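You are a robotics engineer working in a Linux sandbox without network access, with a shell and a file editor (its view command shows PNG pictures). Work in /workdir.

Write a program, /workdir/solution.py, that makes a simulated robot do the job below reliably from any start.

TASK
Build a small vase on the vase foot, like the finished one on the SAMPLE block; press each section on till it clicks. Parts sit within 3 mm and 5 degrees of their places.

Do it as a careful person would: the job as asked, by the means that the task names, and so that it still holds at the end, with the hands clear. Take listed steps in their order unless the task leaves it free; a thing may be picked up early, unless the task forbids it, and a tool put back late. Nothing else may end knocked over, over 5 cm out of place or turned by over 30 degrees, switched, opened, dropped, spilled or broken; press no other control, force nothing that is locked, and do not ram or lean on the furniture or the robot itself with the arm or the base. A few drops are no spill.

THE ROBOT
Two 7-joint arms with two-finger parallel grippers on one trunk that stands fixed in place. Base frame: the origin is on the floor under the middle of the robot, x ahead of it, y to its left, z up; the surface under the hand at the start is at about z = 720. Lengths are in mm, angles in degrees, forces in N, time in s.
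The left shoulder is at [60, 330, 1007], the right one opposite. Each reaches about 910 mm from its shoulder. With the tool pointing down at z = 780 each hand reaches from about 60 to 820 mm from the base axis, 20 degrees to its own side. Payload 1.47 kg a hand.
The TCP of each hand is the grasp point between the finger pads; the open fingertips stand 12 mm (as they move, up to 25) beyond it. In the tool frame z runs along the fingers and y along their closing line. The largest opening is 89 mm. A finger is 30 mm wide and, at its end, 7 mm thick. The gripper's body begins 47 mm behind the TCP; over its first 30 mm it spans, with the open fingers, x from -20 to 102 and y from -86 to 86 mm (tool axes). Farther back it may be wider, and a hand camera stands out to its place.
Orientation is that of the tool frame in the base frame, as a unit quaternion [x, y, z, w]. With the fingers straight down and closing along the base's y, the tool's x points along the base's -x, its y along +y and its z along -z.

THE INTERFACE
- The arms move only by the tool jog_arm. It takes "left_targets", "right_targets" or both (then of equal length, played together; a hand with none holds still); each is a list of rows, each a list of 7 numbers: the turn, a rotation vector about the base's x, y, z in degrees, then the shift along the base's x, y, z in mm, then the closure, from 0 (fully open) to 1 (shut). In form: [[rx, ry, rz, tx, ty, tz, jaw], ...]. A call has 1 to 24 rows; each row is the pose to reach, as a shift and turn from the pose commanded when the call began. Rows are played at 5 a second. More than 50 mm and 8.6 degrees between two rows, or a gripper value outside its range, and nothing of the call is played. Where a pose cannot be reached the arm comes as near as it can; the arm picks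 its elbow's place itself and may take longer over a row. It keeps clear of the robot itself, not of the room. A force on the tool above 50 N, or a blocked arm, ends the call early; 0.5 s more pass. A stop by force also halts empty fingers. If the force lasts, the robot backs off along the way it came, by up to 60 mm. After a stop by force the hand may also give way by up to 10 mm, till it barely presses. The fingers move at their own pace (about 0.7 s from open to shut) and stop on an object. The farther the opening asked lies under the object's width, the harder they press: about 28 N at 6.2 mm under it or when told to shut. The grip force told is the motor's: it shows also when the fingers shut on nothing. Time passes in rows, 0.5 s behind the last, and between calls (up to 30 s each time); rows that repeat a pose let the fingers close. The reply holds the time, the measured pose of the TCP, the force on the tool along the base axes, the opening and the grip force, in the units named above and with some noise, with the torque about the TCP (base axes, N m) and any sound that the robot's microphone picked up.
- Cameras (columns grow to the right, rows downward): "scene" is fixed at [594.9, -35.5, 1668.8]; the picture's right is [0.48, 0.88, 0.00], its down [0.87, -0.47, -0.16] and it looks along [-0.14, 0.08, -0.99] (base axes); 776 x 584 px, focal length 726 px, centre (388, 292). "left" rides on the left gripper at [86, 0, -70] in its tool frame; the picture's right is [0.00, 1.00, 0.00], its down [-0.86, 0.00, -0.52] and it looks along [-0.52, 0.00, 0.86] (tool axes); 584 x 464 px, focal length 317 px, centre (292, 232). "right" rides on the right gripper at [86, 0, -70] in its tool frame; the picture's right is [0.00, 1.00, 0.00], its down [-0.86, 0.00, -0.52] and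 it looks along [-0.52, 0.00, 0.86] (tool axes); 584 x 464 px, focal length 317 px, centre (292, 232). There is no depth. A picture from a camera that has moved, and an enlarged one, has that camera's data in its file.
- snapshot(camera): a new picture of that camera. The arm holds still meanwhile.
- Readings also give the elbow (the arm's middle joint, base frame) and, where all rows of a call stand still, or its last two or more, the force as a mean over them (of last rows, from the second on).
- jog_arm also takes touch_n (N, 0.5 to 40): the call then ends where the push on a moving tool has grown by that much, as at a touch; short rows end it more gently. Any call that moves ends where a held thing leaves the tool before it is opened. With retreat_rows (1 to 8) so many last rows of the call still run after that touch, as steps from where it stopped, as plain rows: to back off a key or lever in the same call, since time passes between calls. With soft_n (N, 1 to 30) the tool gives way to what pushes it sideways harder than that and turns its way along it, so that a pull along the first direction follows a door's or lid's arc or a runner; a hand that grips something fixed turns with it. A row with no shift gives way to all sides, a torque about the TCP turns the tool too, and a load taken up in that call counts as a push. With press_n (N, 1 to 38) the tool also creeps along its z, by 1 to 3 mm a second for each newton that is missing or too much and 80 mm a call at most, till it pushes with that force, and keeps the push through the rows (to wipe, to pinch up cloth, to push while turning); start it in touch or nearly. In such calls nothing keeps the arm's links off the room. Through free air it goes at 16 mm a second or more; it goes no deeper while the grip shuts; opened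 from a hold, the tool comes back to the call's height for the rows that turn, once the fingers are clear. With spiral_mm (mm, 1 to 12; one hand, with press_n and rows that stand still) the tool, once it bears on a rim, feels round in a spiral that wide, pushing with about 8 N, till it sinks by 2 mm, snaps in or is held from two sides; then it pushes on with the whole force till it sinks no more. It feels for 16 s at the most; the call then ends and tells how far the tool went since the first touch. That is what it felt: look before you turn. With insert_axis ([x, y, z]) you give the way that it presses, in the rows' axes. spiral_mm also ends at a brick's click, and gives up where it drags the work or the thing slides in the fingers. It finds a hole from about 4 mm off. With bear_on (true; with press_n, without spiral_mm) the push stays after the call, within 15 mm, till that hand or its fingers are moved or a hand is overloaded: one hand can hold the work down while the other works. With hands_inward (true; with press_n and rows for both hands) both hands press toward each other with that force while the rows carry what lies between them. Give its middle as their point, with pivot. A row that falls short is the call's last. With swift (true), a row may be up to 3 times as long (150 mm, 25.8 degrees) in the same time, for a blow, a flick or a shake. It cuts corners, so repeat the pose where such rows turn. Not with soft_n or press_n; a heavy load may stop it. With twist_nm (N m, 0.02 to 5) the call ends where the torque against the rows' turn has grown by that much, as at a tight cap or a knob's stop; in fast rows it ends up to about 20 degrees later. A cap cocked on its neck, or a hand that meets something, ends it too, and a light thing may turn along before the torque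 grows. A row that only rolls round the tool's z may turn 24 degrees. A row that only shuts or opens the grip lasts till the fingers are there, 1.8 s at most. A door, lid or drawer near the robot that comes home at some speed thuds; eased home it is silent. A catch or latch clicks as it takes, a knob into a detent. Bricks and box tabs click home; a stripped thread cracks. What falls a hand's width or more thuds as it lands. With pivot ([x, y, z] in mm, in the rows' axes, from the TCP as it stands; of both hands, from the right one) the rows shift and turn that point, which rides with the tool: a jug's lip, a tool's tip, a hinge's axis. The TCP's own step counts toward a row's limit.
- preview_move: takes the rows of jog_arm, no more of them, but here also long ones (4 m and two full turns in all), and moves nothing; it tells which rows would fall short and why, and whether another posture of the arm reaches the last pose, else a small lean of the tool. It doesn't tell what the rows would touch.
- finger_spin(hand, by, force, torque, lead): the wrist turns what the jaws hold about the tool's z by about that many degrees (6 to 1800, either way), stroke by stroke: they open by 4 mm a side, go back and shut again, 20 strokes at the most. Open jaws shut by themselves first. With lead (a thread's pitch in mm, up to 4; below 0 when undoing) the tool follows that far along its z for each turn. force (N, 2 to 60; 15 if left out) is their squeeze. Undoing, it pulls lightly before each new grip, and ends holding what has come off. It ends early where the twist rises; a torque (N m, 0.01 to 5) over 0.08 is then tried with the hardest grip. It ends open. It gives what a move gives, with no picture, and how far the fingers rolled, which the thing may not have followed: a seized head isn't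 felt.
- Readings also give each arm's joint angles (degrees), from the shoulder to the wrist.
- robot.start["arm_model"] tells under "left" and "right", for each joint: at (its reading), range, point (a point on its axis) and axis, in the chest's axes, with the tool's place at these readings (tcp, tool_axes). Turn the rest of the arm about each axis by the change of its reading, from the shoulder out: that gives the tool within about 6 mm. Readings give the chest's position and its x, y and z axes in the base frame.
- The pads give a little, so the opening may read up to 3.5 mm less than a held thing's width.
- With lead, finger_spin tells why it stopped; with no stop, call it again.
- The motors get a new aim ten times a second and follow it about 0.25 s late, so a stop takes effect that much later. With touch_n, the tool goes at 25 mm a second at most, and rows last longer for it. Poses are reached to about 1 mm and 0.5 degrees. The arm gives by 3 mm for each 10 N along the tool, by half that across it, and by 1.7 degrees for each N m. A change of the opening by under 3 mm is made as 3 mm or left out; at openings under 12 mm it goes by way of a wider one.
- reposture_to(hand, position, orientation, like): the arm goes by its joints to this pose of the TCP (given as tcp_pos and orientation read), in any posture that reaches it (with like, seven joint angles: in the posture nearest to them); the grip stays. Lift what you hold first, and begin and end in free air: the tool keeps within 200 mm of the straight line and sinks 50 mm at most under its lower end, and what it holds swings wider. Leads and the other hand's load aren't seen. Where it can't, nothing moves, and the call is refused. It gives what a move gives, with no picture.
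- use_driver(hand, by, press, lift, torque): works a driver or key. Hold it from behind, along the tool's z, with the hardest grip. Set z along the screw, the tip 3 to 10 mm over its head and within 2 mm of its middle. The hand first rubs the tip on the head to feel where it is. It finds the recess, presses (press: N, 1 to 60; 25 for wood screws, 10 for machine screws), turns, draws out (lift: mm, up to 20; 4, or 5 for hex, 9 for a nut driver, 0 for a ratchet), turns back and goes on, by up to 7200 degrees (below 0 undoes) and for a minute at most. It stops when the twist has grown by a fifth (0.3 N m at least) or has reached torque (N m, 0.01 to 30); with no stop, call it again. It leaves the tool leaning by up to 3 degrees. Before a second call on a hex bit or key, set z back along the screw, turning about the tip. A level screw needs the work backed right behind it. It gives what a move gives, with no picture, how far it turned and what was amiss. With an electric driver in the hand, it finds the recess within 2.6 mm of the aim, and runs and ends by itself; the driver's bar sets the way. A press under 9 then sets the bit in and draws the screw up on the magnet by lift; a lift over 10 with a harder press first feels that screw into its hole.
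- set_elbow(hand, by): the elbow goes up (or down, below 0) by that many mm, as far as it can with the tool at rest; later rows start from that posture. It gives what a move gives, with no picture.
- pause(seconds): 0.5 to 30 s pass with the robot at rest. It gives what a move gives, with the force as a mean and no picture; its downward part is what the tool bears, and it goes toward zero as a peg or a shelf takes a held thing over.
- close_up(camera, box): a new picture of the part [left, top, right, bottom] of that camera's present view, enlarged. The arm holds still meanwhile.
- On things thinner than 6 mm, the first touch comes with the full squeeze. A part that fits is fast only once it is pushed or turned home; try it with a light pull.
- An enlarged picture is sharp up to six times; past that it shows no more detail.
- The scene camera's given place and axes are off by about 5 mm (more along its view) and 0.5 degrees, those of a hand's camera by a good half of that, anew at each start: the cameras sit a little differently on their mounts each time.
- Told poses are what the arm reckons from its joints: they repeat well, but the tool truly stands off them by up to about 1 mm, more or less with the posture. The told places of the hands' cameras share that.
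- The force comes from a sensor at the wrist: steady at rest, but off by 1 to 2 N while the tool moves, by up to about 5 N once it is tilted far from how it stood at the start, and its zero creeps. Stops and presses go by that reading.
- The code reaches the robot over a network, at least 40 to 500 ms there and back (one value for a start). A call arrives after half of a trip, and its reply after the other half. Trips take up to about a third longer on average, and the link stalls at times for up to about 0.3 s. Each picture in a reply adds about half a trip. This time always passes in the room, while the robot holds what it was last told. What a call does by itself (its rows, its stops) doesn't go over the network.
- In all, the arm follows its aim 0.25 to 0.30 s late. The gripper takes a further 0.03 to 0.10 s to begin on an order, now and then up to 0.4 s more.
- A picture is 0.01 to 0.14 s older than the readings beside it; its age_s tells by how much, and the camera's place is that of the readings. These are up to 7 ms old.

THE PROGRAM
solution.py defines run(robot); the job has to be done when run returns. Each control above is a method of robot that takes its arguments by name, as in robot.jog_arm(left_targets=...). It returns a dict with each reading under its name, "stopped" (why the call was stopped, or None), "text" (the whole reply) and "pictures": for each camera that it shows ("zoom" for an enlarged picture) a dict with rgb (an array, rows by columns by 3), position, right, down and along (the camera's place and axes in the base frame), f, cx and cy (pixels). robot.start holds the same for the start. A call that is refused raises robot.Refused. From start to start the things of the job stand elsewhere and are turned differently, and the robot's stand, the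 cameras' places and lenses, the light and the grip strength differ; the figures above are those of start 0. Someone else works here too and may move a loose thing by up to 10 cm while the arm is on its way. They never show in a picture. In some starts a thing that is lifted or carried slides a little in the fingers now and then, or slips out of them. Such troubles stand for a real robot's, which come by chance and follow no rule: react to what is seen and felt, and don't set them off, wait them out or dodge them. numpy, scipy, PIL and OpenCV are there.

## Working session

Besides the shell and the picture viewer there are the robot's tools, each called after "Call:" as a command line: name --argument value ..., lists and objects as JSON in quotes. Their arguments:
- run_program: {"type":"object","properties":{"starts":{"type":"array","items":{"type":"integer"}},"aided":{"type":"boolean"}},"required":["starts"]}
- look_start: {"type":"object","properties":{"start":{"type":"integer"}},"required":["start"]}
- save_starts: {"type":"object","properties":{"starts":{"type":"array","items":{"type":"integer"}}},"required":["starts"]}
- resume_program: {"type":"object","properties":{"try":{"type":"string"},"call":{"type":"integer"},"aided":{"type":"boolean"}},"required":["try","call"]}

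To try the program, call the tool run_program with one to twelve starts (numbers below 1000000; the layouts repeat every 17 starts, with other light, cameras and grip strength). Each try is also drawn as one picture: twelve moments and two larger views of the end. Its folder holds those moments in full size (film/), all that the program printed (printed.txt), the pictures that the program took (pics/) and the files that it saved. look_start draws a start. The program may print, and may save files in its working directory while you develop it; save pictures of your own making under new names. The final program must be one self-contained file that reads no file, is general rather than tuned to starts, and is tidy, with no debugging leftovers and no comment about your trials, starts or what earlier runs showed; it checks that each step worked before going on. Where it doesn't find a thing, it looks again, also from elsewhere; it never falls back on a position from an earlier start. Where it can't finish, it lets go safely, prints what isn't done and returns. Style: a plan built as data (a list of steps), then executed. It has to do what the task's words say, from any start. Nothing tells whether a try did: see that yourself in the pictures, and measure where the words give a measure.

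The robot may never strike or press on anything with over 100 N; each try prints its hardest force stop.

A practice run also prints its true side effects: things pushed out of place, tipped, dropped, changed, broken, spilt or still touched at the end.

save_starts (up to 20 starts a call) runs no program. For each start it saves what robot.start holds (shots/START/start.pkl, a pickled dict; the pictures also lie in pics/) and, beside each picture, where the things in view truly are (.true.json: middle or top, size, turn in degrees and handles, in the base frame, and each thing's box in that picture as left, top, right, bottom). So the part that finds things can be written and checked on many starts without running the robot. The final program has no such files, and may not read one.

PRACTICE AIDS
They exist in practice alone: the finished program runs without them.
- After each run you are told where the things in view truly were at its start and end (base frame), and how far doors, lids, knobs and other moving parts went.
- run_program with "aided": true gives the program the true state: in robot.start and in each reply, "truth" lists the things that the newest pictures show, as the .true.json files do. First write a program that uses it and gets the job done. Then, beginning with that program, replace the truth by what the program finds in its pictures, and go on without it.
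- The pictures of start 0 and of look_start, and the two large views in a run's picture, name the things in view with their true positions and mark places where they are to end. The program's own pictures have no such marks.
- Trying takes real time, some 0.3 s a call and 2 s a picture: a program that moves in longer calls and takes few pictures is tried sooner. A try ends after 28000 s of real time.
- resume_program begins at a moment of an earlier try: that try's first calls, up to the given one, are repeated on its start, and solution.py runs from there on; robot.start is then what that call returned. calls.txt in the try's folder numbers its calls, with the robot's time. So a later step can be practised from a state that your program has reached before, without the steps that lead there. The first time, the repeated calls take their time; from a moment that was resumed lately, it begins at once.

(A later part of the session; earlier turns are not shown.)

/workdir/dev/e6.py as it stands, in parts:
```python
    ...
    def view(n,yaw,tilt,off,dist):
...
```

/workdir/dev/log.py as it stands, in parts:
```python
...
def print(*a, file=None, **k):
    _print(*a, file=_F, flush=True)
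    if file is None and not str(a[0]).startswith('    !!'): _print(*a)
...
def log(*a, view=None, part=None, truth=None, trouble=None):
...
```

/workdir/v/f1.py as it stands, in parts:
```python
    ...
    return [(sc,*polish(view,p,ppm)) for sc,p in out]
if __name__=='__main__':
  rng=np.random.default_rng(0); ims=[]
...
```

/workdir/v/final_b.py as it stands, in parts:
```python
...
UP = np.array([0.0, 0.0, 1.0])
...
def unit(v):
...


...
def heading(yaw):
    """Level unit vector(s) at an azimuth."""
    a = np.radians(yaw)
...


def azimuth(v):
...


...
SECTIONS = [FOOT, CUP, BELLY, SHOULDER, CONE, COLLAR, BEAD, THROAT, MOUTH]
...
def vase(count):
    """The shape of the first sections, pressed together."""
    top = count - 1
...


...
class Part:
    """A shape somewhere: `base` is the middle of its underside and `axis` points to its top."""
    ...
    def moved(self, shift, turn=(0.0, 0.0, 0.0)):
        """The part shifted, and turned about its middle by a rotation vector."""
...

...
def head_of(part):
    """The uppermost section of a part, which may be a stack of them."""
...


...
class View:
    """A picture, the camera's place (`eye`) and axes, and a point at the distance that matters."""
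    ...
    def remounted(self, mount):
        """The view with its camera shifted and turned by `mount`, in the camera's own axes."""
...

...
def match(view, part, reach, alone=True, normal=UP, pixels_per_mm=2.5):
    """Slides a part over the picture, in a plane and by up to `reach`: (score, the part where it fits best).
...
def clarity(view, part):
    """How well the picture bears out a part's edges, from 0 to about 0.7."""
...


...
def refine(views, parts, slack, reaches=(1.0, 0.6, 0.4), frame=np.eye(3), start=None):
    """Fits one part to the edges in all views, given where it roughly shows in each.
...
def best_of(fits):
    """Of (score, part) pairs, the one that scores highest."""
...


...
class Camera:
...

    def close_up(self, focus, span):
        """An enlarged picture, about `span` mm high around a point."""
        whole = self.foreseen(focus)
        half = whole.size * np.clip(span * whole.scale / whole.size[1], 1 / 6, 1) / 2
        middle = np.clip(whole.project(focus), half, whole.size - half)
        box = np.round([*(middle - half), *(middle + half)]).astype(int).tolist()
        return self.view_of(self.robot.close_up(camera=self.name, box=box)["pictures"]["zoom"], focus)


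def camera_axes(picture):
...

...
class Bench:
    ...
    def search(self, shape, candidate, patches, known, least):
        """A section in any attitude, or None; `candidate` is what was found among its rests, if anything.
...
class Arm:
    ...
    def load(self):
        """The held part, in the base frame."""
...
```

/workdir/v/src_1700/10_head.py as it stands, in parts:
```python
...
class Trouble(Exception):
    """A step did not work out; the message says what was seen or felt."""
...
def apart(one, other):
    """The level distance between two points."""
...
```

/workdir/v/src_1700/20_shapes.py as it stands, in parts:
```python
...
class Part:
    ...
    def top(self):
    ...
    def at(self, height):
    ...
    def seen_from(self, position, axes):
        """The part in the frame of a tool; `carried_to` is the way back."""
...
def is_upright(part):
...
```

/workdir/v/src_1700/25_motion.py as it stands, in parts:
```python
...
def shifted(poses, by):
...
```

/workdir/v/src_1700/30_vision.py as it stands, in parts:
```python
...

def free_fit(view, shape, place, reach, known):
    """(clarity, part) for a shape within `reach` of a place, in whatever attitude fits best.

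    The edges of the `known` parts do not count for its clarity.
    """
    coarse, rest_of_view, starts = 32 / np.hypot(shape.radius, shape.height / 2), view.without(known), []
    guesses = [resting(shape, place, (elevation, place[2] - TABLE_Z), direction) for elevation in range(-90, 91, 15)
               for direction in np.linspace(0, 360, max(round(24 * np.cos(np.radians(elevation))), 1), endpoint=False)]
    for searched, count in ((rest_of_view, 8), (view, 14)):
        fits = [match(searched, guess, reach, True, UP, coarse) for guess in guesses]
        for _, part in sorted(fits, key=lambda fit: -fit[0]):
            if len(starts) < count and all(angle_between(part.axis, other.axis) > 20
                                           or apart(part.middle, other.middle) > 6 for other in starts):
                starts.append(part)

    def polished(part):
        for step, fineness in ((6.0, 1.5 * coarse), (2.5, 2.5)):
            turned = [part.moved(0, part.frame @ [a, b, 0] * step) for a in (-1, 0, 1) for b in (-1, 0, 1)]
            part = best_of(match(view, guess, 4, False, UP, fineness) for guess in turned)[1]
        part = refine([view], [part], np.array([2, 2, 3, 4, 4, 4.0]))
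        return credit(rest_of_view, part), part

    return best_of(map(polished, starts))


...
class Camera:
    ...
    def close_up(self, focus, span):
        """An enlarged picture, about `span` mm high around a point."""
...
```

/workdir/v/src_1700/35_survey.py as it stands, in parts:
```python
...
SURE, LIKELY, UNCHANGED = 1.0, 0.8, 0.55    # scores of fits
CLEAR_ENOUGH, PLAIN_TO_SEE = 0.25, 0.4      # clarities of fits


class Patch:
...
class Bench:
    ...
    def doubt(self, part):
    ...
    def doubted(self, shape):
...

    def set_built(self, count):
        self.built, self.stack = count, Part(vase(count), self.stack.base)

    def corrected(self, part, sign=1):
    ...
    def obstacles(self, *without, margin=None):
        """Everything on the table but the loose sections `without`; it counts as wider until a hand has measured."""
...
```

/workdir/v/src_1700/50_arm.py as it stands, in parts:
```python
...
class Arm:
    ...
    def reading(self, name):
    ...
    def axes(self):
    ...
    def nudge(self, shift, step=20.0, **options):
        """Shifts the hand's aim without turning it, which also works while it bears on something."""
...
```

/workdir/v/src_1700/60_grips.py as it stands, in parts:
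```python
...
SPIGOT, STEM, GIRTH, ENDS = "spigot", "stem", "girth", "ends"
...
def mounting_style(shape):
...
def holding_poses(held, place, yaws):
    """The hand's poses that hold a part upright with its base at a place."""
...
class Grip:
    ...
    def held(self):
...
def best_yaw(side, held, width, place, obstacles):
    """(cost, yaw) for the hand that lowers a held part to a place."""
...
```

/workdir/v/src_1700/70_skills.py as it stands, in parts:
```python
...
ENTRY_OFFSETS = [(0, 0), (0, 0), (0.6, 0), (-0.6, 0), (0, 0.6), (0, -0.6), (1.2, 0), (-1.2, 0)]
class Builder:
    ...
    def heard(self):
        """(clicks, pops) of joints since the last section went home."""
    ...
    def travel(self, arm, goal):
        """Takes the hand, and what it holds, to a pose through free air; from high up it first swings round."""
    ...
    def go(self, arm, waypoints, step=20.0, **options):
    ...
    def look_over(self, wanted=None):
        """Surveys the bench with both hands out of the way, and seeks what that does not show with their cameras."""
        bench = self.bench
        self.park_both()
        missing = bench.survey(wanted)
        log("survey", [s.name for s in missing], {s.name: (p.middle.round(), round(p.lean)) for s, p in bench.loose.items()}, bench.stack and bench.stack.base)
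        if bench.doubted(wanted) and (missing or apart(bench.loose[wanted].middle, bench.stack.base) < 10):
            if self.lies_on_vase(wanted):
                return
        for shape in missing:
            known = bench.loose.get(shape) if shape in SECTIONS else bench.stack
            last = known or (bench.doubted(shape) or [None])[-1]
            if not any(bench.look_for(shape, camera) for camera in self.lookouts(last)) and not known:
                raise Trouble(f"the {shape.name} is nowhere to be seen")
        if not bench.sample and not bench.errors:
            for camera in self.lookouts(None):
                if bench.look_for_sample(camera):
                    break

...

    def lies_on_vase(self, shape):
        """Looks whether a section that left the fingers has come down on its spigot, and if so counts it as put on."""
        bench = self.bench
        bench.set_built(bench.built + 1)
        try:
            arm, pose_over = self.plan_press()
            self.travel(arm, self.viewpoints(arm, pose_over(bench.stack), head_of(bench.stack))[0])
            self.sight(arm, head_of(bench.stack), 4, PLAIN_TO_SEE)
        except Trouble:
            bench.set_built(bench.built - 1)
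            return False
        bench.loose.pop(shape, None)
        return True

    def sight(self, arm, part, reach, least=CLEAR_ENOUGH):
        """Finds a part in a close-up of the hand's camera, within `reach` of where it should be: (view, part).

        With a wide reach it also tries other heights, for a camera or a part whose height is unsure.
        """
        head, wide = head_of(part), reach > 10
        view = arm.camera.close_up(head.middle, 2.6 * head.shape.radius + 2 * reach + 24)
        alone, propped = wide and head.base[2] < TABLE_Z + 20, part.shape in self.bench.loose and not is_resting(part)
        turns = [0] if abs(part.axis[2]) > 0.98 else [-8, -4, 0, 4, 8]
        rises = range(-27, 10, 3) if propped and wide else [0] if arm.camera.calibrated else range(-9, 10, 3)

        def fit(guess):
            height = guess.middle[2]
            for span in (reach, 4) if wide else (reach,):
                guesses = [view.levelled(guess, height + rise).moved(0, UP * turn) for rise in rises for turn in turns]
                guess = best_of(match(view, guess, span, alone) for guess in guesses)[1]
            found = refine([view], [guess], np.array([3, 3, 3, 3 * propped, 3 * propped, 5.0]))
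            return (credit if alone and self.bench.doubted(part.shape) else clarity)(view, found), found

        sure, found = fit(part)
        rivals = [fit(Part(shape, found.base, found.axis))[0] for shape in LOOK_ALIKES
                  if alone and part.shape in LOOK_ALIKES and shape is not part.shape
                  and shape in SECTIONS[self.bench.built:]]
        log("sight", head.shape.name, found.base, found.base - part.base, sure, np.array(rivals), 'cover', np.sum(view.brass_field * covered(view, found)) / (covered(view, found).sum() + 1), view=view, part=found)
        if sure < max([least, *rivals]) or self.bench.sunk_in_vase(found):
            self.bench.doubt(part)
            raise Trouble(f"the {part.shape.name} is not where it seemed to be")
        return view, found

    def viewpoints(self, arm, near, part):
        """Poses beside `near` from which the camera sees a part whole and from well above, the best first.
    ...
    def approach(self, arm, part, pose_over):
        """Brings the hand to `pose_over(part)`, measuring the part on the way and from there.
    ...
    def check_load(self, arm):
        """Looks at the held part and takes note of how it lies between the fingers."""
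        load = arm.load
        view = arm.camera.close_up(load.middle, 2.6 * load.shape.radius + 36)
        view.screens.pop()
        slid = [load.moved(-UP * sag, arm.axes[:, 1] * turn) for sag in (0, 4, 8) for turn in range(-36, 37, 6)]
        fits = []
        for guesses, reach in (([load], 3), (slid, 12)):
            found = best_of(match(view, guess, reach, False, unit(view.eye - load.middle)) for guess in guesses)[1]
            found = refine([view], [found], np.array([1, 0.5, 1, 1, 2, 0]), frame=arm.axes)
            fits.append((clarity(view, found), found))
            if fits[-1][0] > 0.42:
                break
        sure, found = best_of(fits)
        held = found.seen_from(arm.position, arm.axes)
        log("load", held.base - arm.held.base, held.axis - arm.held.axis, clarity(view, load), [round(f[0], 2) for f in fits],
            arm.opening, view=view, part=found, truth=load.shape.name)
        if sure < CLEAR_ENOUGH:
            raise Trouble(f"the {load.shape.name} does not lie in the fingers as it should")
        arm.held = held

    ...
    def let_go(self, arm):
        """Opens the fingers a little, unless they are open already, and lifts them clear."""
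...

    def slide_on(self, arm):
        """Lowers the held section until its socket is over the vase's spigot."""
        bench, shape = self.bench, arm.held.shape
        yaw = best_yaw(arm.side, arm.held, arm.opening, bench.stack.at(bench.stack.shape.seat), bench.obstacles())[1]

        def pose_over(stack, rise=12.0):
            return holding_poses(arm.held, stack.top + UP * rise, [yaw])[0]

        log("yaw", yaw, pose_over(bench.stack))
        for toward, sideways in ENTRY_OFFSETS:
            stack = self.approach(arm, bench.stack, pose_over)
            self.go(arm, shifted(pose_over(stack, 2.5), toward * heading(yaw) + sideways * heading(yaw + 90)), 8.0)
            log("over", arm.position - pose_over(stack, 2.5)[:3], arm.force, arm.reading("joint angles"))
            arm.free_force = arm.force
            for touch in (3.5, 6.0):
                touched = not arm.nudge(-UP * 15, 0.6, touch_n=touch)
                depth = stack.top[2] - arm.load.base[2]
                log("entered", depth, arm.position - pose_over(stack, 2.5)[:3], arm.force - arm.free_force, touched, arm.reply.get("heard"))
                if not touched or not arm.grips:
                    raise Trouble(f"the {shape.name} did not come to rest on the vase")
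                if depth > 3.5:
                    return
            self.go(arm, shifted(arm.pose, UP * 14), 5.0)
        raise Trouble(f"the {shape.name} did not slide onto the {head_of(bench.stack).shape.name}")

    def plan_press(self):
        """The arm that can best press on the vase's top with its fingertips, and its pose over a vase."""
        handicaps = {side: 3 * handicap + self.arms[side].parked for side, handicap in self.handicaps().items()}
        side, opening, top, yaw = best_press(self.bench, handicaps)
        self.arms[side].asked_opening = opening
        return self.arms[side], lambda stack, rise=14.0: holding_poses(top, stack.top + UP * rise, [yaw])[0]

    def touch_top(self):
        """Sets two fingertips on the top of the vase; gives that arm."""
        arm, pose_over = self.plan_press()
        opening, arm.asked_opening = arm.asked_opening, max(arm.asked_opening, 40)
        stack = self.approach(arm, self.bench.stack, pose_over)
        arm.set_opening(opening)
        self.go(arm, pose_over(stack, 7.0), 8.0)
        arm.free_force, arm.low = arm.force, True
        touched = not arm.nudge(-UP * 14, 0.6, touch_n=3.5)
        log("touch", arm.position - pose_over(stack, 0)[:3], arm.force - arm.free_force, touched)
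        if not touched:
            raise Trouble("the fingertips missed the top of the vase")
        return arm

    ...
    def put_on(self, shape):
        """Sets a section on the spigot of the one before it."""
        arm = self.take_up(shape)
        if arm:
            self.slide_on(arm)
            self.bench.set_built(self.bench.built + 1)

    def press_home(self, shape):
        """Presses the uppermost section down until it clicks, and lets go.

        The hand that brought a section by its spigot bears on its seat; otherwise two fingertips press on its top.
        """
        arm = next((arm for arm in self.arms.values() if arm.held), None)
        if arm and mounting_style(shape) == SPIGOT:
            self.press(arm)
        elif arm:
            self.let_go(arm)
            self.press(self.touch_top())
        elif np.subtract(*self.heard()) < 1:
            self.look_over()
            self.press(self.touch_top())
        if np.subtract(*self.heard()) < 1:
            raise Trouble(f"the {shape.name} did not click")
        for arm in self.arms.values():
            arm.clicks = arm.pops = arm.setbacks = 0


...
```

Call:
resume_program --try "036_start136" --call 376 --aided true

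```text
start 136: the program crashed; ended at 624 s after 0 calls; force stops 0; side effects: bud mouth is still touched; picture: runs/038_start136/film.png
truly, at the start (base frame, mm): vase foot middle [553.0, -65.0, 737.0], turned -129.0 degrees; lower belly cup middle [339.0, -127.0, 736.0], turned 4.0 degrees; belly ring middle [644.0, 28.0, 736.0], turned -171.0 degrees; shoulder ring middle [443.0, -190.0, 736.0], turned -16.0 degrees; neck cone middle [759.0, 55.0, 740.0], turned 25.0 degrees; neck collar middle [546.0, -196.0, 733.0], turned -120.0 degrees; neck bead middle [567.0, 176.0, 733.0], turned -70.0 degrees; throat tube middle [532.0, 6.0, 730.0], turned 103.0 degrees; fluted mouth middle [531.0, 85.0, 734.0], turned 49.0 degrees; small sample vase middle [679.0, -85.0, 857.0], turned -135.0 degrees; hammer middle [658.0, -276.0, 736.0], turned -127.0 degrees; sample block middle [679.0, -85.0, 734.0], turned -135.0 degrees; marker pen middle [757.0, -360.0, 729.0], turned -120.0 degrees; ring punch middle [901.0, -179.0, 790.0], turned -135.0 degrees; spanner middle [827.0, -49.0, 725.0], turned -130.0 degrees
truly, at the end (base frame, mm): vase foot middle [554.0, -66.0, 737.0], turned -128.0 degrees; lower belly cup middle [554.0, -66.0, 762.0], turned 10.0 degrees; belly ring middle [554.0, -66.0, 785.0], turned 164.0 degrees; shoulder ring middle [554.0, -66.0, 809.0], turned -15.0 degrees; neck cone middle [793.0, 14.0, 740.0], turned 27.0 degrees; neck collar middle [546.0, -197.0, 733.0], turned -120.0 degrees; neck bead middle [557.0, -67.0, 759.0], turned -94.0 degrees; throat tube middle [558.0, -223.0, 735.0], turned 178.0 degrees; fluted mouth middle [555.0, -65.0, 934.0], turned 36.0 degrees; small sample vase middle [679.0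, -85.0, 857.0], turned -135.0 degrees; sample block middle [679.0, -85.0, 734.0], turned -135.0 degrees; spanner middle [827.0, -49.0, 725.0], turned -130.0 degrees; hammer middle [658.0, -276.0, 736.0], turned -127.0 degrees; ring punch middle [901.0, -179.0, 790.0], turned -135.0 degrees; marker pen middle [757.0, -360.0, 729.0], turned -120.0 degrees; punch block middle [940.0, -134.0, 746.0], turned -135.0 degrees
Traceback (most recent call last):
  File "solution.py", line 2186, in run
    arms = {s: Arm(r, s) for s in SIDES}
               ~~~^^^^^^
  File "solution.py", line 1219, in __init__
    self.camera = HandCamera(self)
                  ~~~~~~~~~~^^^^^^
  File "solution.py", line 1184, in __init__
    super().__init__(arm.robot, arm.side)
    ~~~~~~~~~~~~~~~~^^^^^^^^^^^^^^^^^^^^^
  File "solution.py", line 822, in __init__
    self.lens = robot.start["pictures"][name]
                ~~~~~~~~~~~~~~~~~~~~~~~^^^^^^
KeyError: 'left'
```

```bash
cd /workdir; cp v/final_b.py solution.py; grep -E "mount|calib" runs/037_start136/log.txt | cut -c1-200; ls dev; for f in dev/x9.py dev/x10.py dev/x11.py; do echo "## $f"; cat $f; done
```

```text
[68s c37] mount [-1.9   0.58  1.9  -0.04 -0.05 -0.08] [ 442.02 -189.83  719.92] [0.25 0.21 0.14 0.22 0.11 0.18 0.1  0.38] TRUE [443.0, -190.0, 736.0] 0
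base.py
cal0.pkl
cal0_0.pkl
cal0_1.pkl
col.py
drops.py
e1.py
e2.py
e3.py
e4.py
e5.py
e6.py
e7.py
final.py
geo.py
geo2.py
geo3.py
geo4.py
kin.py
lay.py
lib.py
log.py
m.py
mc.py
mc1.py
mc2.py
mc3.py
mc4.py
mk.sh
p1.py
rep.sh
show3.py
t1.py
t10.py
t2.py
t3.py
t4.py
t5.py
t6.py
t7.py
t8.py
t9.py
x1.py
x10.py
x11.py
x2.py
x3.py
x4.py
x5.py
x6.py
x7.py
x8.py
x9.py
## dev/x9.py

_run2 = _run
def _run(robot):
    for k in range(2, 9): TARGET_MERITS[vase(k)] = 5
    due = SECTIONS[3 + int(robot.start['left_tcp_pos'][0] * 10) % 5]
    take_up = Builder.take_up
    def other(b, shape):
        if shape is due and sum(a.camera.calibrated for a in b.arms.values()) == 1:
            for a in b.arms.values(): a.setbacks = 2 * a.camera.calibrated
        return take_up(b, shape)
    Builder.take_up = other
    _run2(robot)
## dev/x10.py

_run3 = _run
def _run(robot):
    # knocks the cone over on purpose (sets it down lying), and forces the other arm with stack calibration
    for k in range(2, 9): TARGET_MERITS[vase(k)] = 5
    due = SECTIONS[6 + int(robot.start['left_tcp_pos'][0] * 10) % 3]
    take_up = Builder.take_up
    done = []
    def other(b, shape):
        if shape is due and sum(a.camera.calibrated for a in b.arms.values()) == 1:
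            for a in b.arms.values(): a.setbacks = 2 * a.camera.calibrated
        if shape is CONE and not done:
            done.append(1)
            arm = take_up(b, shape)
            spot = b.bench.free_spots(b.bench.obstacles(), arm.side, arm.position)[0]
            pose = np.array([*spot[:2], 830, azimuth(spot - shoulder_of(arm.side)), 85.0])
            try:
                b.travel(arm, pose)
                arm.nudge(-UP * max(arm.load.skin()[:, 2].min() - 735, 0), 3.0, touch_n=4)
                log('INJECT', arm.load.base, arm.load.lean)
                b.bench.doubt(arm.load); arm.set_opening(50); arm.low = True; b.let_go(arm)
            except Trouble as e:
                log('harness', e); b.recover()
        return take_up(b, shape)
    Builder.take_up = other
    _run3(robot)
## dev/x11.py

def run(robot):
    np.set_printoptions(precision=0, suppress=True, linewidth=200)
    class A(Arm):
        def __init__(s, robot, side):
            s.robot, s.side, s.reply = robot, side, robot.start
            s.asked_opening = 50; s.aim = s.position; s.yaw = 90.; s.held = None; s.clicks = s.pops = 0
    a = A(robot, 'right')
    def show(t): print(t, a.pose, 'j', a.reading('joint angles'), 'elbow', a.reading('elbow'), a.reply['time_s'], 'OOR' * ('out of reach' in a.reply['text']), a.reply.get('stopped') or '')
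    def rp(pose):
        try:
            outward = azimuth(pose[:3] - shoulder_of(a.side)) * -SIDES[a.side]
            r = robot.reposture_to(hand=a.side, position=pose[:3].tolist(), like=[float(outward), -20, 0, 118, 0, 85, 0], orientation=Rotation.from_matrix(tool_axes(pose)).as_quat().tolist())
            a.yaw = pose[3]; a.take(r, pose[:3]); show('  done')
            return True
        except robot.Refused as e: print('  refused', pose, str(e)[:300])
    show('start')
    a.nudge(UP * 300, 30); show('up')
    for pose in (parking_pose('right'), np.array([480, -330, 1100, 0, 0.]), np.array([380, -10, 1100, 45, 0.]), np.array([200, 100, 1100, 72, 0.]), a.pose, np.array([380, -10, 1100, 45, 0.]), np.array([480, -330, 1100, 0, 0.]), parking_pose('right')):
        rp(pose)
```

```bash
cd /workdir; cat > dev/a136.py <<'E'
import sys, json, glob, importlib.util
import numpy as np
from PIL import Image
spec = importlib.util.spec_from_file_location('S', '/workdir/v/final_b.py'); S = importlib.util.module_from_spec(spec); sys.modules['S'] = S; spec.loader.exec_module(S)
globals().update({k: v for k, v in vars(S).items() if not k.startswith('__')})
np.set_printoptions(precision=2, suppress=True, linewidth=170)
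mount = np.array([-1.9, 0.58, 1.9, -0.04, -0.05, -0.08])
def V(n, focus):
    p = json.load(open(f'runs/036_start136/pics/{n}_zoom.json')); p['rgb'] = np.array(Image.open(f'runs/036_start136/pics/{n}_zoom.png').convert('RGB'))
    return View(p, np.array(p['position']), camera_axes(p), focus).remounted(mount)
base = np.array([554.5, -66, 720.])
head = head_of(Part(vase(9), base)).moved(UP * 1.4)
print('nominal', head.base)
def free(v, head):
    g = [head.moved(UP * r, [a, b, 0]) for r in (0, 4) for a in range(-36, 37, 6) for b in range(-36, 37, 6)]
    f = best_of(match(v, x, 10, False, unit(v.eye - head.middle)) for x in g)[1]
    return refine([v], [f], np.array([2, 2, 2, 3, 3, 3.]))
for a, b in ((422, 424), (441, 443), (456, 458)):
    vs = [V(n, head.middle) for n in (a, b)]
    fs = [free(v, head) for v in vs]
    both = refine(vs, fs, np.array([2, 2, 3, 3, 3, 3.]))
    ups = [refine([v], [match(v, head, 14, False)[1]], np.array([3, 3, 3, 0, 0, 5.])) for v in vs]
    print(a, b, 'base', both.base - head.base, 'lean', round(both.lean, 1), azimuth(both.axis).round(), 'clar', [round(clarity(v, both), 2) for v in vs], 'single', [(round(f.lean, 1), round(clarity(v, f), 2)) for v, f in zip(vs, fs)], 'upright', [(round(clarity(v, f), 2), f.base - head.base) for v, f in zip(vs, ups)])
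for n in (410, 411, 413, 414):
    p = json.load(open(f'runs/036_start136/pics/{n}_zoom.json')); print(n, p['position'], azimuth(np.array(p['right'])) + 90)
st = head_of(Part(vase(8), base))
vs = [V(n, st.middle) for n in (411, 414)]
fs = [refine([v], [match(v, st, 6, False)[1]], np.array([3, 3, 3, 0, 0, 5.])) for v in vs]
print([f.base for f in fs], refine(vs, fs, np.array([2, 2, 1, .2, .2, 3])).top)
v = V(413, head.middle + UP * 19); f = free(v, head.moved(UP * 18.6)); print('load', f.base, f.lean, azimuth(f.axis), clarity(v, f))
E
python3 dev/a136.py
```

```text
nominal [554.5  -66.   909.55]
422 424 base [-0.66  4.92  4.44] lean 25.4 38.0 clar [np.float64(0.57), np.float64(0.59)] single [(30.1, np.float64(0.53)), (26.7, np.float64(0.62))] upright [(np.float64(0.37), array([2.69, 7.38, 3.36])), (np.float64(0.44), array([-2.04,  5.19, -0.17]))]
441 443 base [-1.48  0.25  5.17] lean 26.9 -58.0 clar [np.float64(0.58), np.float64(0.59)] single [(26.9, np.float64(0.58)), (33.7, np.float64(0.53))] upright [(np.float64(0.33), array([ 0.33, -3.43,  1.38])), (np.float64(0.35), array([-3.36,  0.24, -0.17]))]
456 458 base [-0.12  4.09  5.08] lean 28.7 -62.0 clar [np.float64(0.57), np.float64(0.54)] single [(28.2, np.float64(0.57)), (28.9, np.float64(0.55))] upright [(np.float64(0.25), array([1.03, 0.28, 0.14])), (np.float64(0.26), array([-0.23,  2.21,  3.14]))]
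410 [580.2, -53.6, 1044.1] 27.859144146686454
411 [580.1, -53.5, 1043.8] 27.86420941920276
413 [629.6, -25.4, 1037.4] 28.353921304097696
414 [629.5, -25.5, 1037.4] 28.348878683106456
[array([554.27, -61.53, 888.57]), array([554.84, -61.04, 888.9 ])] [554.09 -61.56 918.17]
load [554.47 -60.8  929.36] 0.29357110934779895 -28.90977312646294 0.5406812594542613
```

```bash
cd /workdir; python3 - <<'E'
import glob,re
import numpy as np
ent=[];tch=[];loads=[]
for f in sorted(glob.glob('runs/0[2-3]*/log.txt')):
    s=open(f).read()
    for blk in s.split('=====')[1:]:
        t=blk.split('\n')[0]
        e=re.findall(r'entered (\S+)',blk)
        if 'put on the fluted' in t and e: ent.append((f[5:17],e))
        for m in re.findall(r'\] touch \[([^\]]*)\] \[([^\]]*)\] (\w+)',blk): tch.append((round(float(m[0].split()[2]),1),t.strip()[15:],f[5:17],m[2]))
print(len(ent)); print([e for e in ent if len(e[1])>1]); print(sorted(float(e[1][-1]) for e in ent))
tch.sort(); print(len(tch), tch[:6], tch[-8:]); print([t[0] for t in tch])
multi=[]
for f in sorted(glob.glob('runs/0[2-3]*/log.txt')):
    s=open(f).read()
    for blk in s.split('=====')[1:]:
        t=blk.split('\n')[0]; e=re.findall(r'entered (\S+)',blk)
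        if len(e)>1: multi.append((f[5:17],t.strip()[11:],e))
print(len(multi)); [print(m) for m in multi]
E
```

```text
64
[('024_start49/', ['1.06', '2.06', '6.64']), ('024_start51/', ['0.95', '1.75', '7.34']), ('024_start52/', ['0.08', '1.28', '6.53']), ('024_start58/', ['0.0', '0.8', '6.54']), ('025_start61/', ['0.73', '7.63']), ('025_start68/', ['0.75', '0.85', '5.87']), ('025_start70/', ['0.97', '1.07', '6.14']), ('026_start76/', ['0.52', '0.52', '6.8']), ('028_start82/', ['1.04', '2.13', '6.59']), ('028_start83/', ['0.73', '1.62', '7.66']), ('033_start86/', ['1.58', '8.27']), ('034_start104', ['1.15', '1.94', '7.3']), ('034_start107', ['1.11', '7.21']), ('034_start120', ['0.57', '1.57', '6.51'])]
[4.86, 5.6, 5.87, 5.92, 5.95, 5.97, 6.12, 6.14, 6.2, 6.22, 6.36, 6.44, 6.45, 6.51, 6.51, 6.53, 6.54, 6.55, 6.59, 6.63, 6.64, 6.64, 6.67, 6.68, 6.71, 6.71, 6.74, 6.77, 6.8, 6.81, 6.81, 6.86, 6.87, 6.91, 6.91, 6.96, 6.98, 7.04, 7.07, 7.07, 7.08, 7.09, 7.09, 7.12, 7.13, 7.14, 7.2, 7.21, 7.24, 7.25, 7.29, 7.3, 7.34, 7.38, 7.38, 7.5, 7.52, 7.63, 7.66, 7.73, 7.78, 7.83, 8.27, 8.71]
64 [(-1.0, 'fluted mouth 0', '026_start72/', 'True'), (-1.0, 'fluted mouth 0', '028_start82/', 'True'), (-0.6, 'fluted mouth 0', '027_start83/', 'True'), (-0.6, 'fluted mouth 0', '033_start97/', 'True'), (-0.5, 'fluted mouth 0', '024_start55/', 'True'), (-0.2, 'fluted mouth 0', '027_start91/', 'True')] [(1.4, 'fluted mouth 0', '027_start85/', 'True'), (1.4, 'fluted mouth 0', '033_start94/', 'True'), (1.5, 'fluted mouth 0', '024_start50/', 'True'), (1.5, 'fluted mouth 0', '028_start85/', 'True'), (1.6, 'fluted mouth 0', '034_start120', 'True'), (1.7, 'fluted mouth 0', '034_start104', 'True'), (2.2, 'fluted mouth 0', '024_start51/', 'True'), (2.2, 'fluted mouth 0', '034_start110', 'True')]
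[-1.0, -1.0, -0.6, -0.6, -0.5, -0.2, -0.2, -0.1, 0.0, -0.0, 0.1, 0.2, 0.2, 0.2, 0.2, 0.3, 0.3, 0.3, 0.3, 0.3, 0.4, 0.4, 0.4, 0.4, 0.5, 0.6, 0.6, 0.6, 0.6, 0.7, 0.7, 0.7, 0.7, 0.7, 0.7, 0.8, 0.8, 0.8, 0.8, 0.9, 0.9, 1.0, 1.0, 1.0, 1.0, 1.1, 1.1, 1.2, 1.2, 1.2, 1.2, 1.2, 1.3, 1.3, 1.3, 1.4, 1.4, 1.4, 1.5, 1.5, 1.6, 1.7, 2.2, 2.2]
66
('022_start45/', 'lower belly cup 0', ['1.49', '6.79'])
('022_start45/', 'belly ring 0', ['-0.05', '6.45'])
('022_start45/', 'neck cone 1', ['3.07', '3.47', '9.13'])
('022_start45/', 'neck bead 1', ['2.2', '2.31'])
('023_start44/', 'throat tube 0', ['0.75', '0.77', '6.88'])
('024_start47/', 'belly ring 0', ['0.98', '1.17', '0.88', '0.88', '0.99', '1.19', '0.56', '0.87', '1.07', '2.77', '0.63', '0.63', '0.85', '1.15', '0.49', '1.99'])
('024_start49/', 'throat tube 0', ['0.21', '0.24', '6.45'])
('024_start49/', 'fluted mouth 1', ['1.06', '2.06', '6.64'])
('024_start51/', 'fluted mouth 0', ['0.95', '1.75', '7.34'])
('024_start52/', 'fluted mouth 1', ['0.08', '1.28', '6.53'])
('024_start53/', 'neck bead 0', ['0.03', '0.93', '6.45'])
('024_start54/', 'belly ring 0', ['0.82', '6.92'])
('024_start54/', 'throat tube 0', ['0.3', '6.97'])
('024_start56/', 'belly ring 0', ['0.07', '0.27', '6.37'])
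('024_start56/', 'neck bead 1', ['-0.53', '0.27', '0.15', '0.15', '-0.54', '-0.44', '5.41'])
('024_start57/', 'throat tube 0', ['1.23', '1.23', '6.54'])
('024_start58/', 'belly ring 0', ['1.27', '6.57'])
('024_start58/', 'fluted mouth 0', ['0.0', '0.8', '6.54'])
('025_start61/', 'fluted mouth 0', ['0.73', '7.63'])
('025_start66/', 'lower belly cup 0', ['1.07', '7.37'])
('025_start66/', 'neck bead 1', ['-1.02', '5.38'])
('025_start68/', 'fluted mouth 0', ['0.75', '0.85', '5.87'])
('025_start70/', 'throat tube 0', ['0.08', '0.01', '6.22'])
('025_start70/', 'fluted mouth 1', ['0.97', '1.07', '6.14'])
('026_start60/', 'belly ring 0', ['1.1', '6.51'])
('026_start62/', 'belly ring 0', ['0.71', '7.32'])
('026_start67/', 'neck cone 2', ['-0.05', '0.38', '0.39', '0.59'])
('026_start71/', 'neck cone 1', ['-0.06', '0.49', '6.67'])
('026_start72/', 'neck cone 1', ['-3.31', '-1.46'])
('026_start72/', 'throat tube 0', ['-0.5', '-0.45', '6.13'])
('026_start75/', 'lower belly cup 0', ['0.48', '6.18'])
('026_start75/', 'neck collar 0', ['-1.43', '-1.13', '5.92'])
('026_start76/', 'fluted mouth 0', ['0.52', '0.52', '6.8'])
('026_start77/', 'neck bead 1', ['-0.39', '-0.35', '6.03'])
('027_start81/', 'throat tube 1', ['-0.3', '0.62', '6.64'])
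('027_start83/', 'neck bead 1', ['-0.36', '0.64', '5.37'])
('027_start85/', 'throat tube 0', ['-0.79', '-0.78', '5.96'])
('027_start87/', 'belly ring 0', ['-0.11', '1.19', '6.73'])
('027_start87/', 'neck cone 1', ['-0.28', '0.12', '0.82', '0.87'])
('027_start87/', 'neck collar 0', ['0.71', '0.91', '5.61'])
('027_start87/', 'throat tube 2', ['-0.53', '-0.43', '5.63'])
('027_start89/', 'neck cone 0', ['-0.84', '-0.55', '-1.98', '-1.48', '0.03', '5.43'])
('027_start90/', 'neck collar 1', ['-0.63', '6.16'])
('028_start82/', 'fluted mouth 0', ['1.04', '2.13', '6.59'])
('028_start83/', 'neck bead 0', ['0.49', '6.59'])
('028_start83/', 'fluted mouth 0', ['0.73', '1.62', '7.66'])
('028_start87/', 'belly ring 1', ['0.99', '6.69'])
('028_start87/', 'neck collar 1', ['-0.72', '-0.76', '-1.03', '-1.03', '-0.3', '-0.3', '6.02'])
('033_start86/', 'throat tube 2', ['1.16', '1.21', '7.36'])
('033_start86/', 'fluted mouth 0', ['1.58', '8.27'])
('033_start94/', 'belly ring 1', ['0.16', '6.75'])
('033_start94/', 'neck bead 0', ['-0.28', '0.73', '6.1'])
('033_start95/', 'lower belly cup 0', ['-0.57', '0.53', '5.79'])
('033_start97/', 'throat tube 0', ['-0.79', '-0.69', '5.92'])
('033_start98/', 'belly ring 0', ['-0.05', '0.16', '0.49', '6.9'])
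('033_start98/', 'throat tube 0', ['0.99', '1.08', '7.72'])
('034_start104', 'throat tube 0', ['-0.34', '-0.34', '-0.35', '-0.1', '-0.29', '-0.24', '6.59'])
('034_start104', 'fluted mouth 0', ['1.15', '1.94', '7.3'])
('034_start105', 'belly ring 0', ['0.77', '6.47'])
('034_start105', 'neck collar 1', ['-1.01', '-1.01', '0.13', '0.33', '-0.53', '-0.52', '5.94'])
('034_start106', 'lower belly cup 0', ['0.25', '0.26', '7.02'])
('034_start107', 'fluted mouth 0', ['1.11', '7.21'])
('034_start111', 'neck bead 0', ['-0.0', '0.8', '6.08'])
('034_start113', 'belly ring 0', ['0.54', '1.83', '6.63'])
('034_start114', 'throat tube 0', ['-0.36', '0.78', '-1.42', '-1.29', '6.12'])
('034_start120', 'fluted mouth 0', ['0.57', '1.57', '6.51'])
```

```bash
cd /workdir; cat > dev/a2.py <<'E'
import sys, json, glob, re, importlib.util, os
os.environ['OMP_NUM_THREADS']='1'
import numpy as np
from PIL import Image
spec = importlib.util.spec_from_file_location('S', '/workdir/v/final_b.py'); S = importlib.util.module_from_spec(spec); sys.modules['S'] = S; spec.loader.exec_module(S)
globals().update({k: v for k, v in vars(S).items() if not k.startswith('__')})
cv2.setNumThreads(1)
np.set_printoptions(precision=2, suppress=True, linewidth=170)
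def edge_fit(view, guesses, reach, slack):
    found = best_of(match(view, g, reach, False, unit(view.eye - g.middle)) for g in guesses)[1]
    found = refine([view], [found], np.array(slack, float))
    return clarity(view, found), found
def judge(v, head):
    s = edge_fit(v, [head], 6, [2, 2, 3, 0, 0, 0])
    a = edge_fit(v, [head.moved(UP * 3, heading(w) * l) for l in (12, 20, 28, 36) for w in np.arange(0., 360, 15)], 10, [2, 2, 3, 3, 3, 3])
    return round(float(s[0]), 2), round(float(a[0]), 2), round(a[1].lean)
def V(path, focus):
    p = json.load(open(path[:-3] + 'json')); p['rgb'] = np.array(Image.open(path).convert('RGB'))
    return View(p, np.array(p['position']), camera_axes(p), focus)
names = [s.name for s in SECTIONS]
def job(a):
    d, path, k, base, press = a
    head = head_of(Part(vase(k + 1), base)).moved(UP * 1.4 * press)
    out = [d, names[k], judge(V(path, head.middle), head)]
    if k < 8:
        nxt = head_of(Part(vase(k + 2), base)).moved(UP * 1.4); out.append(judge(V(path, nxt.middle), nxt))
    return out
if __name__ == '__main__':
    jobs = []
    for d in sorted(glob.glob('runs/03[34]_*') + glob.glob('runs/02[4-8]_*')):
        if not os.path.exists(d + '/log.txt'): continue
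        cu = [int(l.split()[0]) for l in open(d + '/calls.txt') if l.split()[-1] == 'close_up']
        pics = sorted(glob.glob(d + '/pics/*_zoom.png'), key=lambda p: int(os.path.basename(p).split('_')[0]))
        if len(cu) != len(pics): print('skip', d, len(cu), len(pics)); continue
        pic = dict(zip(cu, pics))
        for blk in open(d + '/log.txt').read().split('=====')[1:]:
            t = blk.split('\n')[0].strip(); k = [n in t for n in names].index(True) if any(n in t for n in names) else None
            if k is None: continue
            press = t.startswith('press'); k -= not press
            if not press and not d.startswith('runs/034'): continue
            m = re.search(r'c(\d+)\] sight ' + names[k] + r' \[([^\]]*)\]', blk[blk.find('] yaw'):] if not press else blk)
            if m and k > 0 and int(m[1]) in pic: jobs.append((d[5:], pic[int(m[1])], k, np.array([*map(float, m[2].split()[:2]), 720.]), press))
    print(len(jobs))
    from multiprocessing import Pool
    with Pool(os.cpu_count()) as p: res = p.map(job, jobs, 1)
    for n in names[1:]:
        r = [x for x in res if x[1] == n]
        print(n, 'PRESENT', sorted(x[2] for x in r))
        if n != names[-1]: print('    next ABSENT', sorted(x[3] for x in r))
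    base = np.array([554.5, -63, 720.]); head = head_of(Part(vase(9), base)).moved(UP * 1.4)
    for n in (422, 441, 456, 471, 480, 495, 510, 525): print(n, judge(V(f'runs/036_start136/pics/{n}_zoom.png', head.middle), head))
E
nproc; time python3 dev/a2.py
```

```text
2
138
lower belly cup PRESENT [(0.29, 0.29, 10), (0.37, 0.18, 12), (0.46, 0.3, 29), (0.49, 0.22, 12), (0.49, 0.28, 13), (0.49, 0.3, 10), (0.5, 0.28, 12), (0.51, 0.22, 11), (0.51, 0.27, 11), (0.52, 0.28, 11), (0.53, 0.29, 9), (0.53, 0.29, 11)]
    next ABSENT [(0.06, 0.15, 36), (0.07, 0.13, 32), (0.09, 0.15, 30), (0.15, 0.16, 28), (0.15, 0.22, 18), (0.15, 0.23, 11), (0.19, 0.18, 11), (0.19, 0.25, 10), (0.21, 0.21, 13), (0.21, 0.23, 19), (0.21, 0.24, 11), (0.33, 0.22, 13)]
belly ring PRESENT [(0.36, 0.37, 17), (0.46, 0.2, 36), (0.46, 0.24, 11), (0.47, 0.25, 12), (0.48, 0.3, 12), (0.5, 0.29, 15), (0.51, 0.28, 11), (0.52, 0.29, 13), (0.53, 0.37, 8), (0.54, 0.28, 10), (0.56, 0.37, 6), (0.56, 0.38, 7)]
    next ABSENT [(0.1, 0.13, 36), (0.12, 0.19, 38), (0.13, 0.22, 26), (0.14, 0.25, 12), (0.17, 0.16, 19), (0.17, 0.22, 10), (0.2, 0.28, 27), (0.22, 0.24, 13), (0.25, 0.22, 11), (0.25, 0.28, 20), (0.26, 0.29, 11), (0.28, 0.25, 18)]
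shoulder ring PRESENT [(0.48, 0.22, 21), (0.48, 0.25, 22), (0.49, 0.25, 9), (0.5, 0.29, 12), (0.53, 0.29, 13), (0.53, 0.29, 20), (0.53, 0.31, 11), (0.54, 0.23, 11), (0.54, 0.28, 12), (0.55, 0.24, 12), (0.56, 0.27, 21)]
    next ABSENT [(0.08, 0.21, 10), (0.15, 0.16, 36), (0.16, 0.2, 12), (0.17, 0.18, 29), (0.18, 0.2, 11), (0.21, 0.27, 10), (0.23, 0.21, 21), (0.23, 0.3, 18), (0.25, 0.13, 19), (0.25, 0.28, 11), (0.27, 0.24, 11)]
neck cone PRESENT [(0.33, 0.21, 11), (0.34, 0.22, 21), (0.36, 0.22, 13), (0.37, 0.23, 20), (0.39, 0.27, 12), (0.39, 0.3, 12), (0.4, 0.26, 13), (0.41, 0.27, 14), (0.41, 0.28, 12), (0.46, 0.25, 34), (0.48, 0.29, 13)]
    next ABSENT [(0.11, 0.26, 32), (0.12, 0.25, 9), (0.14, 0.21, 9), (0.15, 0.17, 18), (0.18, 0.2, 21), (0.19, 0.24, 19), (0.2, 0.2, 12), (0.21, 0.24, 12), (0.21, 0.26, 10), (0.22, 0.18, 20), (0.29, 0.23, 10)]
neck collar PRESENT [(0.4, 0.25, 13), (0.46, 0.34, 11), (0.48, 0.31, 10), (0.48, 0.34, 9), (0.48, 0.36, 6), (0.49, 0.26, 10), (0.49, 0.33, 9), (0.51, 0.28, 11), (0.52, 0.27, 11), (0.54, 0.25, 10), (0.56, 0.34, 9)]
    next ABSENT [(0.08, 0.2, 9), (0.09, 0.29, 9), (0.15, 0.19, 13), (0.16, 0.2, 29), (0.16, 0.21, 26), (0.17, 0.21, 28), (0.19, 0.26, 10), (0.2, 0.2, 20), (0.2, 0.35, 11), (0.22, 0.23, 14), (0.38, 0.23, 15)]
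neck bead PRESENT [(0.4, 0.23, 11), (0.4, 0.27, 10), (0.44, 0.22, 14), (0.48, 0.24, 12), (0.48, 0.33, 7), (0.48, 0.37, 5), (0.53, 0.31, 9), (0.53, 0.31, 9), (0.54, 0.3, 9), (0.55, 0.37, 11), (0.55, 0.41, 5), (0.57, 0.38, 9)]
    next ABSENT [(0.06, 0.09, 37), (0.06, 0.1, 22), (0.07, 0.08, 29), (0.07, 0.09, 33), (0.07, 0.14, 38), (0.08, 0.16, 20), (0.08, 0.2, 37), (0.09, 0.11, 28), (0.09, 0.12, 27), (0.09, 0.17, 28), (0.12, 0.16, 36), (0.2, 0.19, 10)]
throat tube PRESENT [(0.42, 0.23, 10), (0.46, 0.22, 12), (0.48, 0.27, 11), (0.48, 0.33, 11), (0.48, 0.35, 11), (0.49, 0.31, 7), (0.5, 0.28, 11), (0.5, 0.3, 13), (0.52, 0.31, 15), (0.52, 0.35, 12), (0.55, 0.34, 9)]
    next ABSENT [(0.18, 0.24, 34), (0.18, 0.25, 31), (0.2, 0.25, 28), (0.2, 0.26, 37), (0.21, 0.2, 33), (0.21, 0.23, 22), (0.21, 0.28, 28), (0.22, 0.25, 29), (0.22, 0.25, 35), (0.23, 0.28, 38), (0.24, 0.29, 27)]
fluted mouth PRESENT [(0.31, 0.43, 20), (0.4, 0.43, 4), (0.44, 0.44, 3), (0.45, 0.44, 5), (0.47, 0.49, 6), (0.48, 0.48, 2), (0.5, 0.5, 8), (0.5, 0.52, 3), (0.51, 0.44, 7), (0.53, 0.38, 17), (0.53, 0.4, 9), (0.53, 0.48, 4), (0.53, 0.5, 5), (0.53, 0.54, 3), (0.54, 0.54, 4), (0.54, 0.55, 3), (0.55, 0.53, 4), (0.55, 0.54, 1), (0.55, 0.56, 4), (0.56, 0.31, 28), (0.56, 0.47, 7), (0.56, 0.51, 8), (0.56, 0.52, 10), (0.56, 0.54, 3), (0.56, 0.54, 4), (0.56, 0.55, 3), (0.56, 0.55, 4), (0.56, 0.56, 5), (0.56, 0.57, 3), (0.56, 0.57, 3), (0.57, 0.51, 10), (0.57, 0.52, 10), (0.57, 0.53, 7), (0.57, 0.57, 3), (0.57, 0.57, 4), (0.57, 0.57, 4), (0.57, 0.57, 5), (0.57, 0.58, 3), (0.57, 0.58, 3), (0.57, 0.58, 5), (0.58, 0.5, 13), (0.58, 0.56, 3), (0.58, 0.56, 3), (0.58, 0.57, 9), (0.58, 0.59, 3), (0.58, 0.59, 5), (0.59, 0.58, 8), (0.59, 0.59, 2), (0.59, 0.59, 3), (0.59, 0.59, 4), (0.59, 0.59, 4), (0.59, 0.59, 4), (0.59, 0.59, 7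), (0.59, 0.6, 3), (0.59, 0.6, 3), (0.6, 0.6, 7), (0.6, 0.6, 8), (0.6, 0.61, 3)]
422 (0.35, 0.42, 30)
441 (0.32, 0.46, 12)
456 (0.25, 0.57, 28)
471 (0.2, 0.29, 36)
480 (0.2, 0.3, 27)
495 (0.19, 0.34, 34)
510 (0.19, 0.3, 27)
525 (0.2, 0.34, 34)
real	1m29.129s
user	2m46.835s
sys	0m2.007s
```

```bash
cd /workdir; python3 - <<'E'
p='src/30_vision.py'; s=open(p).read()
s=s.replace('''def free_fit(view, shape, place, reach, known):''','''def edge_fit(view, guesses, reach, slack, frame=np.eye(3)):
    """(clarity, part) for the guess whose edges fit best, once it is slid across the view by up to `reach`."""
    found = best_of(match(view, guess, reach, False, unit(view.eye - guess.middle)) for guess in guesses)[1]
    found = refine([view], [found], np.array(slack, float), frame=frame)
    return clarity(view, found), found


def free_fit(view, shape, place, reach, known):''')
open(p,'w').write(s)

p='src/35_survey.py'; s=open(p).read()
s=s.replace('''CLEAR_ENOUGH, PLAIN_TO_SEE = 0.25, 0.4      # clarities of fits
''','''CLEAR_ENOUGH, PLAIN_TO_SEE = 0.25, 0.4      # clarities of fits
HEAD_START = 0.05                           # the clarity granted to a part that is where it should be
''')
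s=s.replace('''    def set_built(self, count):
        self.built, self.stack = count, Part(vase(count), self.stack.base)
''','''    def is_on(self, shape):
        return shape in SECTIONS[:self.built]

    def count_as_on(self, shape, on=True):
        """Makes a section the uppermost of the vase, or else the next one to go on it."""
        self.built = SECTIONS.index(shape) + on
        self.stack = Part(vase(self.built), self.stack.base)

    def may_be_on(self, shape, missing):
        """Whether a section that counts as loose may have come down on the vase."""
        if shape in self.loose and self.stack and apart(self.loose[shape].middle, self.stack.base) < 15:
            return True
        return shape in missing and bool(self.doubted(shape))
''')
open(p,'w').write(s)

p='src/70_skills.py'; s=open(p).read()
s=s.replace('''        if bench.doubted(wanted) and (missing or apart(bench.loose[wanted].middle, bench.stack.base) < 10):
            if self.lies_on_vase(wanted):
                return
''','''        if bench.may_be_on(wanted, missing) and self.lies_on_vase(wanted):
            return
''')
a=s.index('    def lies_on_vase'); b=s.index('    def sight(')
s=s[:a]+'''    def lies_on_vase(self, shape):
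        """Looks whether a section lies on its spigot.  It counts as put on if it lies straight, and else as loose."""
        bench = self.bench
        bench.count_as_on(shape)
        head = head_of(bench.stack).moved(UP * 1.4)
        try:
            arm, pose_over = self.plan_press()
            self.travel(arm, self.viewpoints(arm, pose_over(bench.stack), head)[0])
        except Trouble:
            return False
        finally:
            bench.count_as_on(shape, False)
        view = arm.camera.close_up(head.middle, 2.6 * shape.radius + 48)
        cocked = [head.moved(UP * 3, way * lean) for way in heading(np.arange(0.0, 360, 15)) for lean in (12, 20, 28, 36)]
        straight = edge_fit(view, [head], 6, [2, 2, 3, 0, 0, 0])[0] + HEAD_START
        askew, part = edge_fit(view, cocked, 10, [2, 2, 3, 3, 3, 3])
        log("on vase", shape.name, straight, askew, part.lean, part.base - head.base, view=view, part=part, truth=shape.name)
        if max(straight, askew) < PLAIN_TO_SEE:
            bench.doubt(head)
            return False
        bench.loose[shape] = part
        if straight > askew:
            bench.count_as_on(shape)
            del bench.loose[shape]
        return True

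'''+s[b:]
a=s.index('        slid = [load.moved'); b=s.index('        held = found.seen_from(arm.position, arm.axes)')
s=s[:a]+'''        slid = [load.moved(-UP * sag, arm.axes[:, 1] * turn) for sag in (0, 4, 8) for turn in range(-36, 37, 6)]
        fits = [edge_fit(view, guesses, reach, [1, 0.5, 1, 1, 2, 0], arm.axes) for guesses, reach in (([load], 3), (slid, 12))]
        sure, found = fits[int(fits[1][0] > fits[0][0] + HEAD_START)]
'''+s[b:]
a=s.index('    def slide_on'); b=s.index('    def plan_press')
s=s[:a]+'''    def slide_on(self, arm):
        """Lowers the held section until its socket is over the vase's spigot.

        One that is held by its rim can swing between the fingers, so it is pushed less, and looked at afterwards.
        """
        bench, shape = self.bench, arm.held.shape
        seat, can_swing = bench.stack.at(bench.stack.shape.seat), mounting_style(shape) == GIRTH

        def pose_over(stack, rise=12.0):
            return holding_poses(arm.held, stack.top + UP * rise, [yaw])[0]

        for toward, sideways in ENTRY_OFFSETS:
            yaw = best_yaw(arm.side, arm.held, arm.opening, seat, bench.obstacles())[1]
            log("yaw", yaw, pose_over(bench.stack))
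            stack = self.approach(arm, bench.stack, pose_over)
            self.go(arm, shifted(pose_over(stack, 2.5), toward * heading(yaw) + sideways * heading(yaw + 90)), 8.0)
            log("over", arm.position - pose_over(stack, 2.5)[:3], arm.force, arm.reading("joint angles"))
            arm.free_force = arm.force
            for touch in (3.5,) if can_swing else (3.5, 6.0):
                touched = not arm.nudge(-UP * 15, 0.6, touch_n=touch)
                log("entered", stack.top[2] - arm.load.base[2], arm.position - pose_over(stack, 2.5)[:3], arm.force - arm.free_force, touched, arm.reply.get("heard"))
                if can_swing and arm.grips:
                    self.check_load(arm)
                    log("seen", stack.top - arm.load.base, arm.load.lean)
                if not touched or not arm.grips:
                    raise Trouble(f"the {shape.name} did not come to rest on the vase")
                if stack.top[2] - arm.load.base[2] > 3.5 and is_upright(arm.load):
                    return
            self.go(arm, shifted(arm.pose, UP * 14), 5.0)
        raise Trouble(f"the {shape.name} did not slide onto the {head_of(bench.stack).shape.name}")

'''+s[b:]
s=s.replace('''            self.bench.set_built(self.bench.built + 1)

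    def press_home''','''            self.bench.count_as_on(shape)

    def press_home''')
a=s.index('    def press_home'); b=s.index('        if np.subtract(*self.heard()) < 1:\n            raise')
s=s[:a]+'''    def press_home(self, shape):
        """Presses a section down until it clicks, and lets go; one that has not stayed in place is first put on again.

        The hand that brought a section by its spigot bears on its seat; otherwise two fingertips press on its top.
        """
        if not self.bench.is_on(shape):
            self.put_on(shape)
        arm = next((arm for arm in self.arms.values() if arm.held), None)
        if arm and mounting_style(shape) == SPIGOT:
            self.press(arm)
        elif arm:
            self.let_go(arm)
            self.press(self.touch_top(shape))
        elif np.subtract(*self.heard()) < 1:
            self.look_over()
            self.press(self.touch_top(shape))
'''+s[b:]
s=s.replace('''    def touch_top(self):
        """Sets two fingertips on the top of the vase; gives that arm."""
        arm, pose_over = self.plan_press()
''','''    def touch_top(self, shape):
        """Sets two fingertips on the vase's uppermost section, if that has clicked or lies straight; gives that arm."""
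        if not self.heard()[0] and not (self.lies_on_vase(shape) and self.bench.is_on(shape)):
            raise Trouble(f"the {shape.name} does not lie straight on the vase")
        arm, pose_over = self.plan_press()
''')
s=s.replace("shape in SECTIONS[self.bench.built:]]","not self.bench.is_on(shape)]")
open(p,'w').write(s)
E
grep -n "set_built\|asked_opening" src/70_skills.py; grep -n "and not self.bench.is_on" -B3 src/70_skills.py
for t in 035_start121 035_start124 036_start133; do echo $t; grep -n snapshot runs/$t/calls.txt | tail -3; done
```

```text
104:            self.arms[side].asked_opening = MAX_OPENING
277:        arm.asked_opening = max(grip.opening, 50)
288:        arm.asked_opening, arm.low = grip.opening, True
324:        if arm.asked_opening == 0:
423:        self.arms[side].asked_opening = opening
431:        opening, arm.asked_opening = arm.asked_opening, max(arm.asked_opening, 40)
154-        sure, found = fit(part)
155-        rivals = [fit(Part(shape, found.base, found.axis))[0] for shape in LOOK_ALIKES
156-                  if alone and part.shape in LOOK_ALIKES and shape is not part.shape
157:                  and not self.bench.is_on(shape)]
035_start121
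214:214 331.0 s snapshot
245:245 382.5 s snapshot
275:275 444.1 s snapshot
035_start124
229:229 365.3 s snapshot
261:261 416.9 s snapshot
293:293 481.8 s snapshot
036_start133
212:212 317.2 s snapshot
243:243 360.0 s snapshot
278:278 433.6 s snapshot
```

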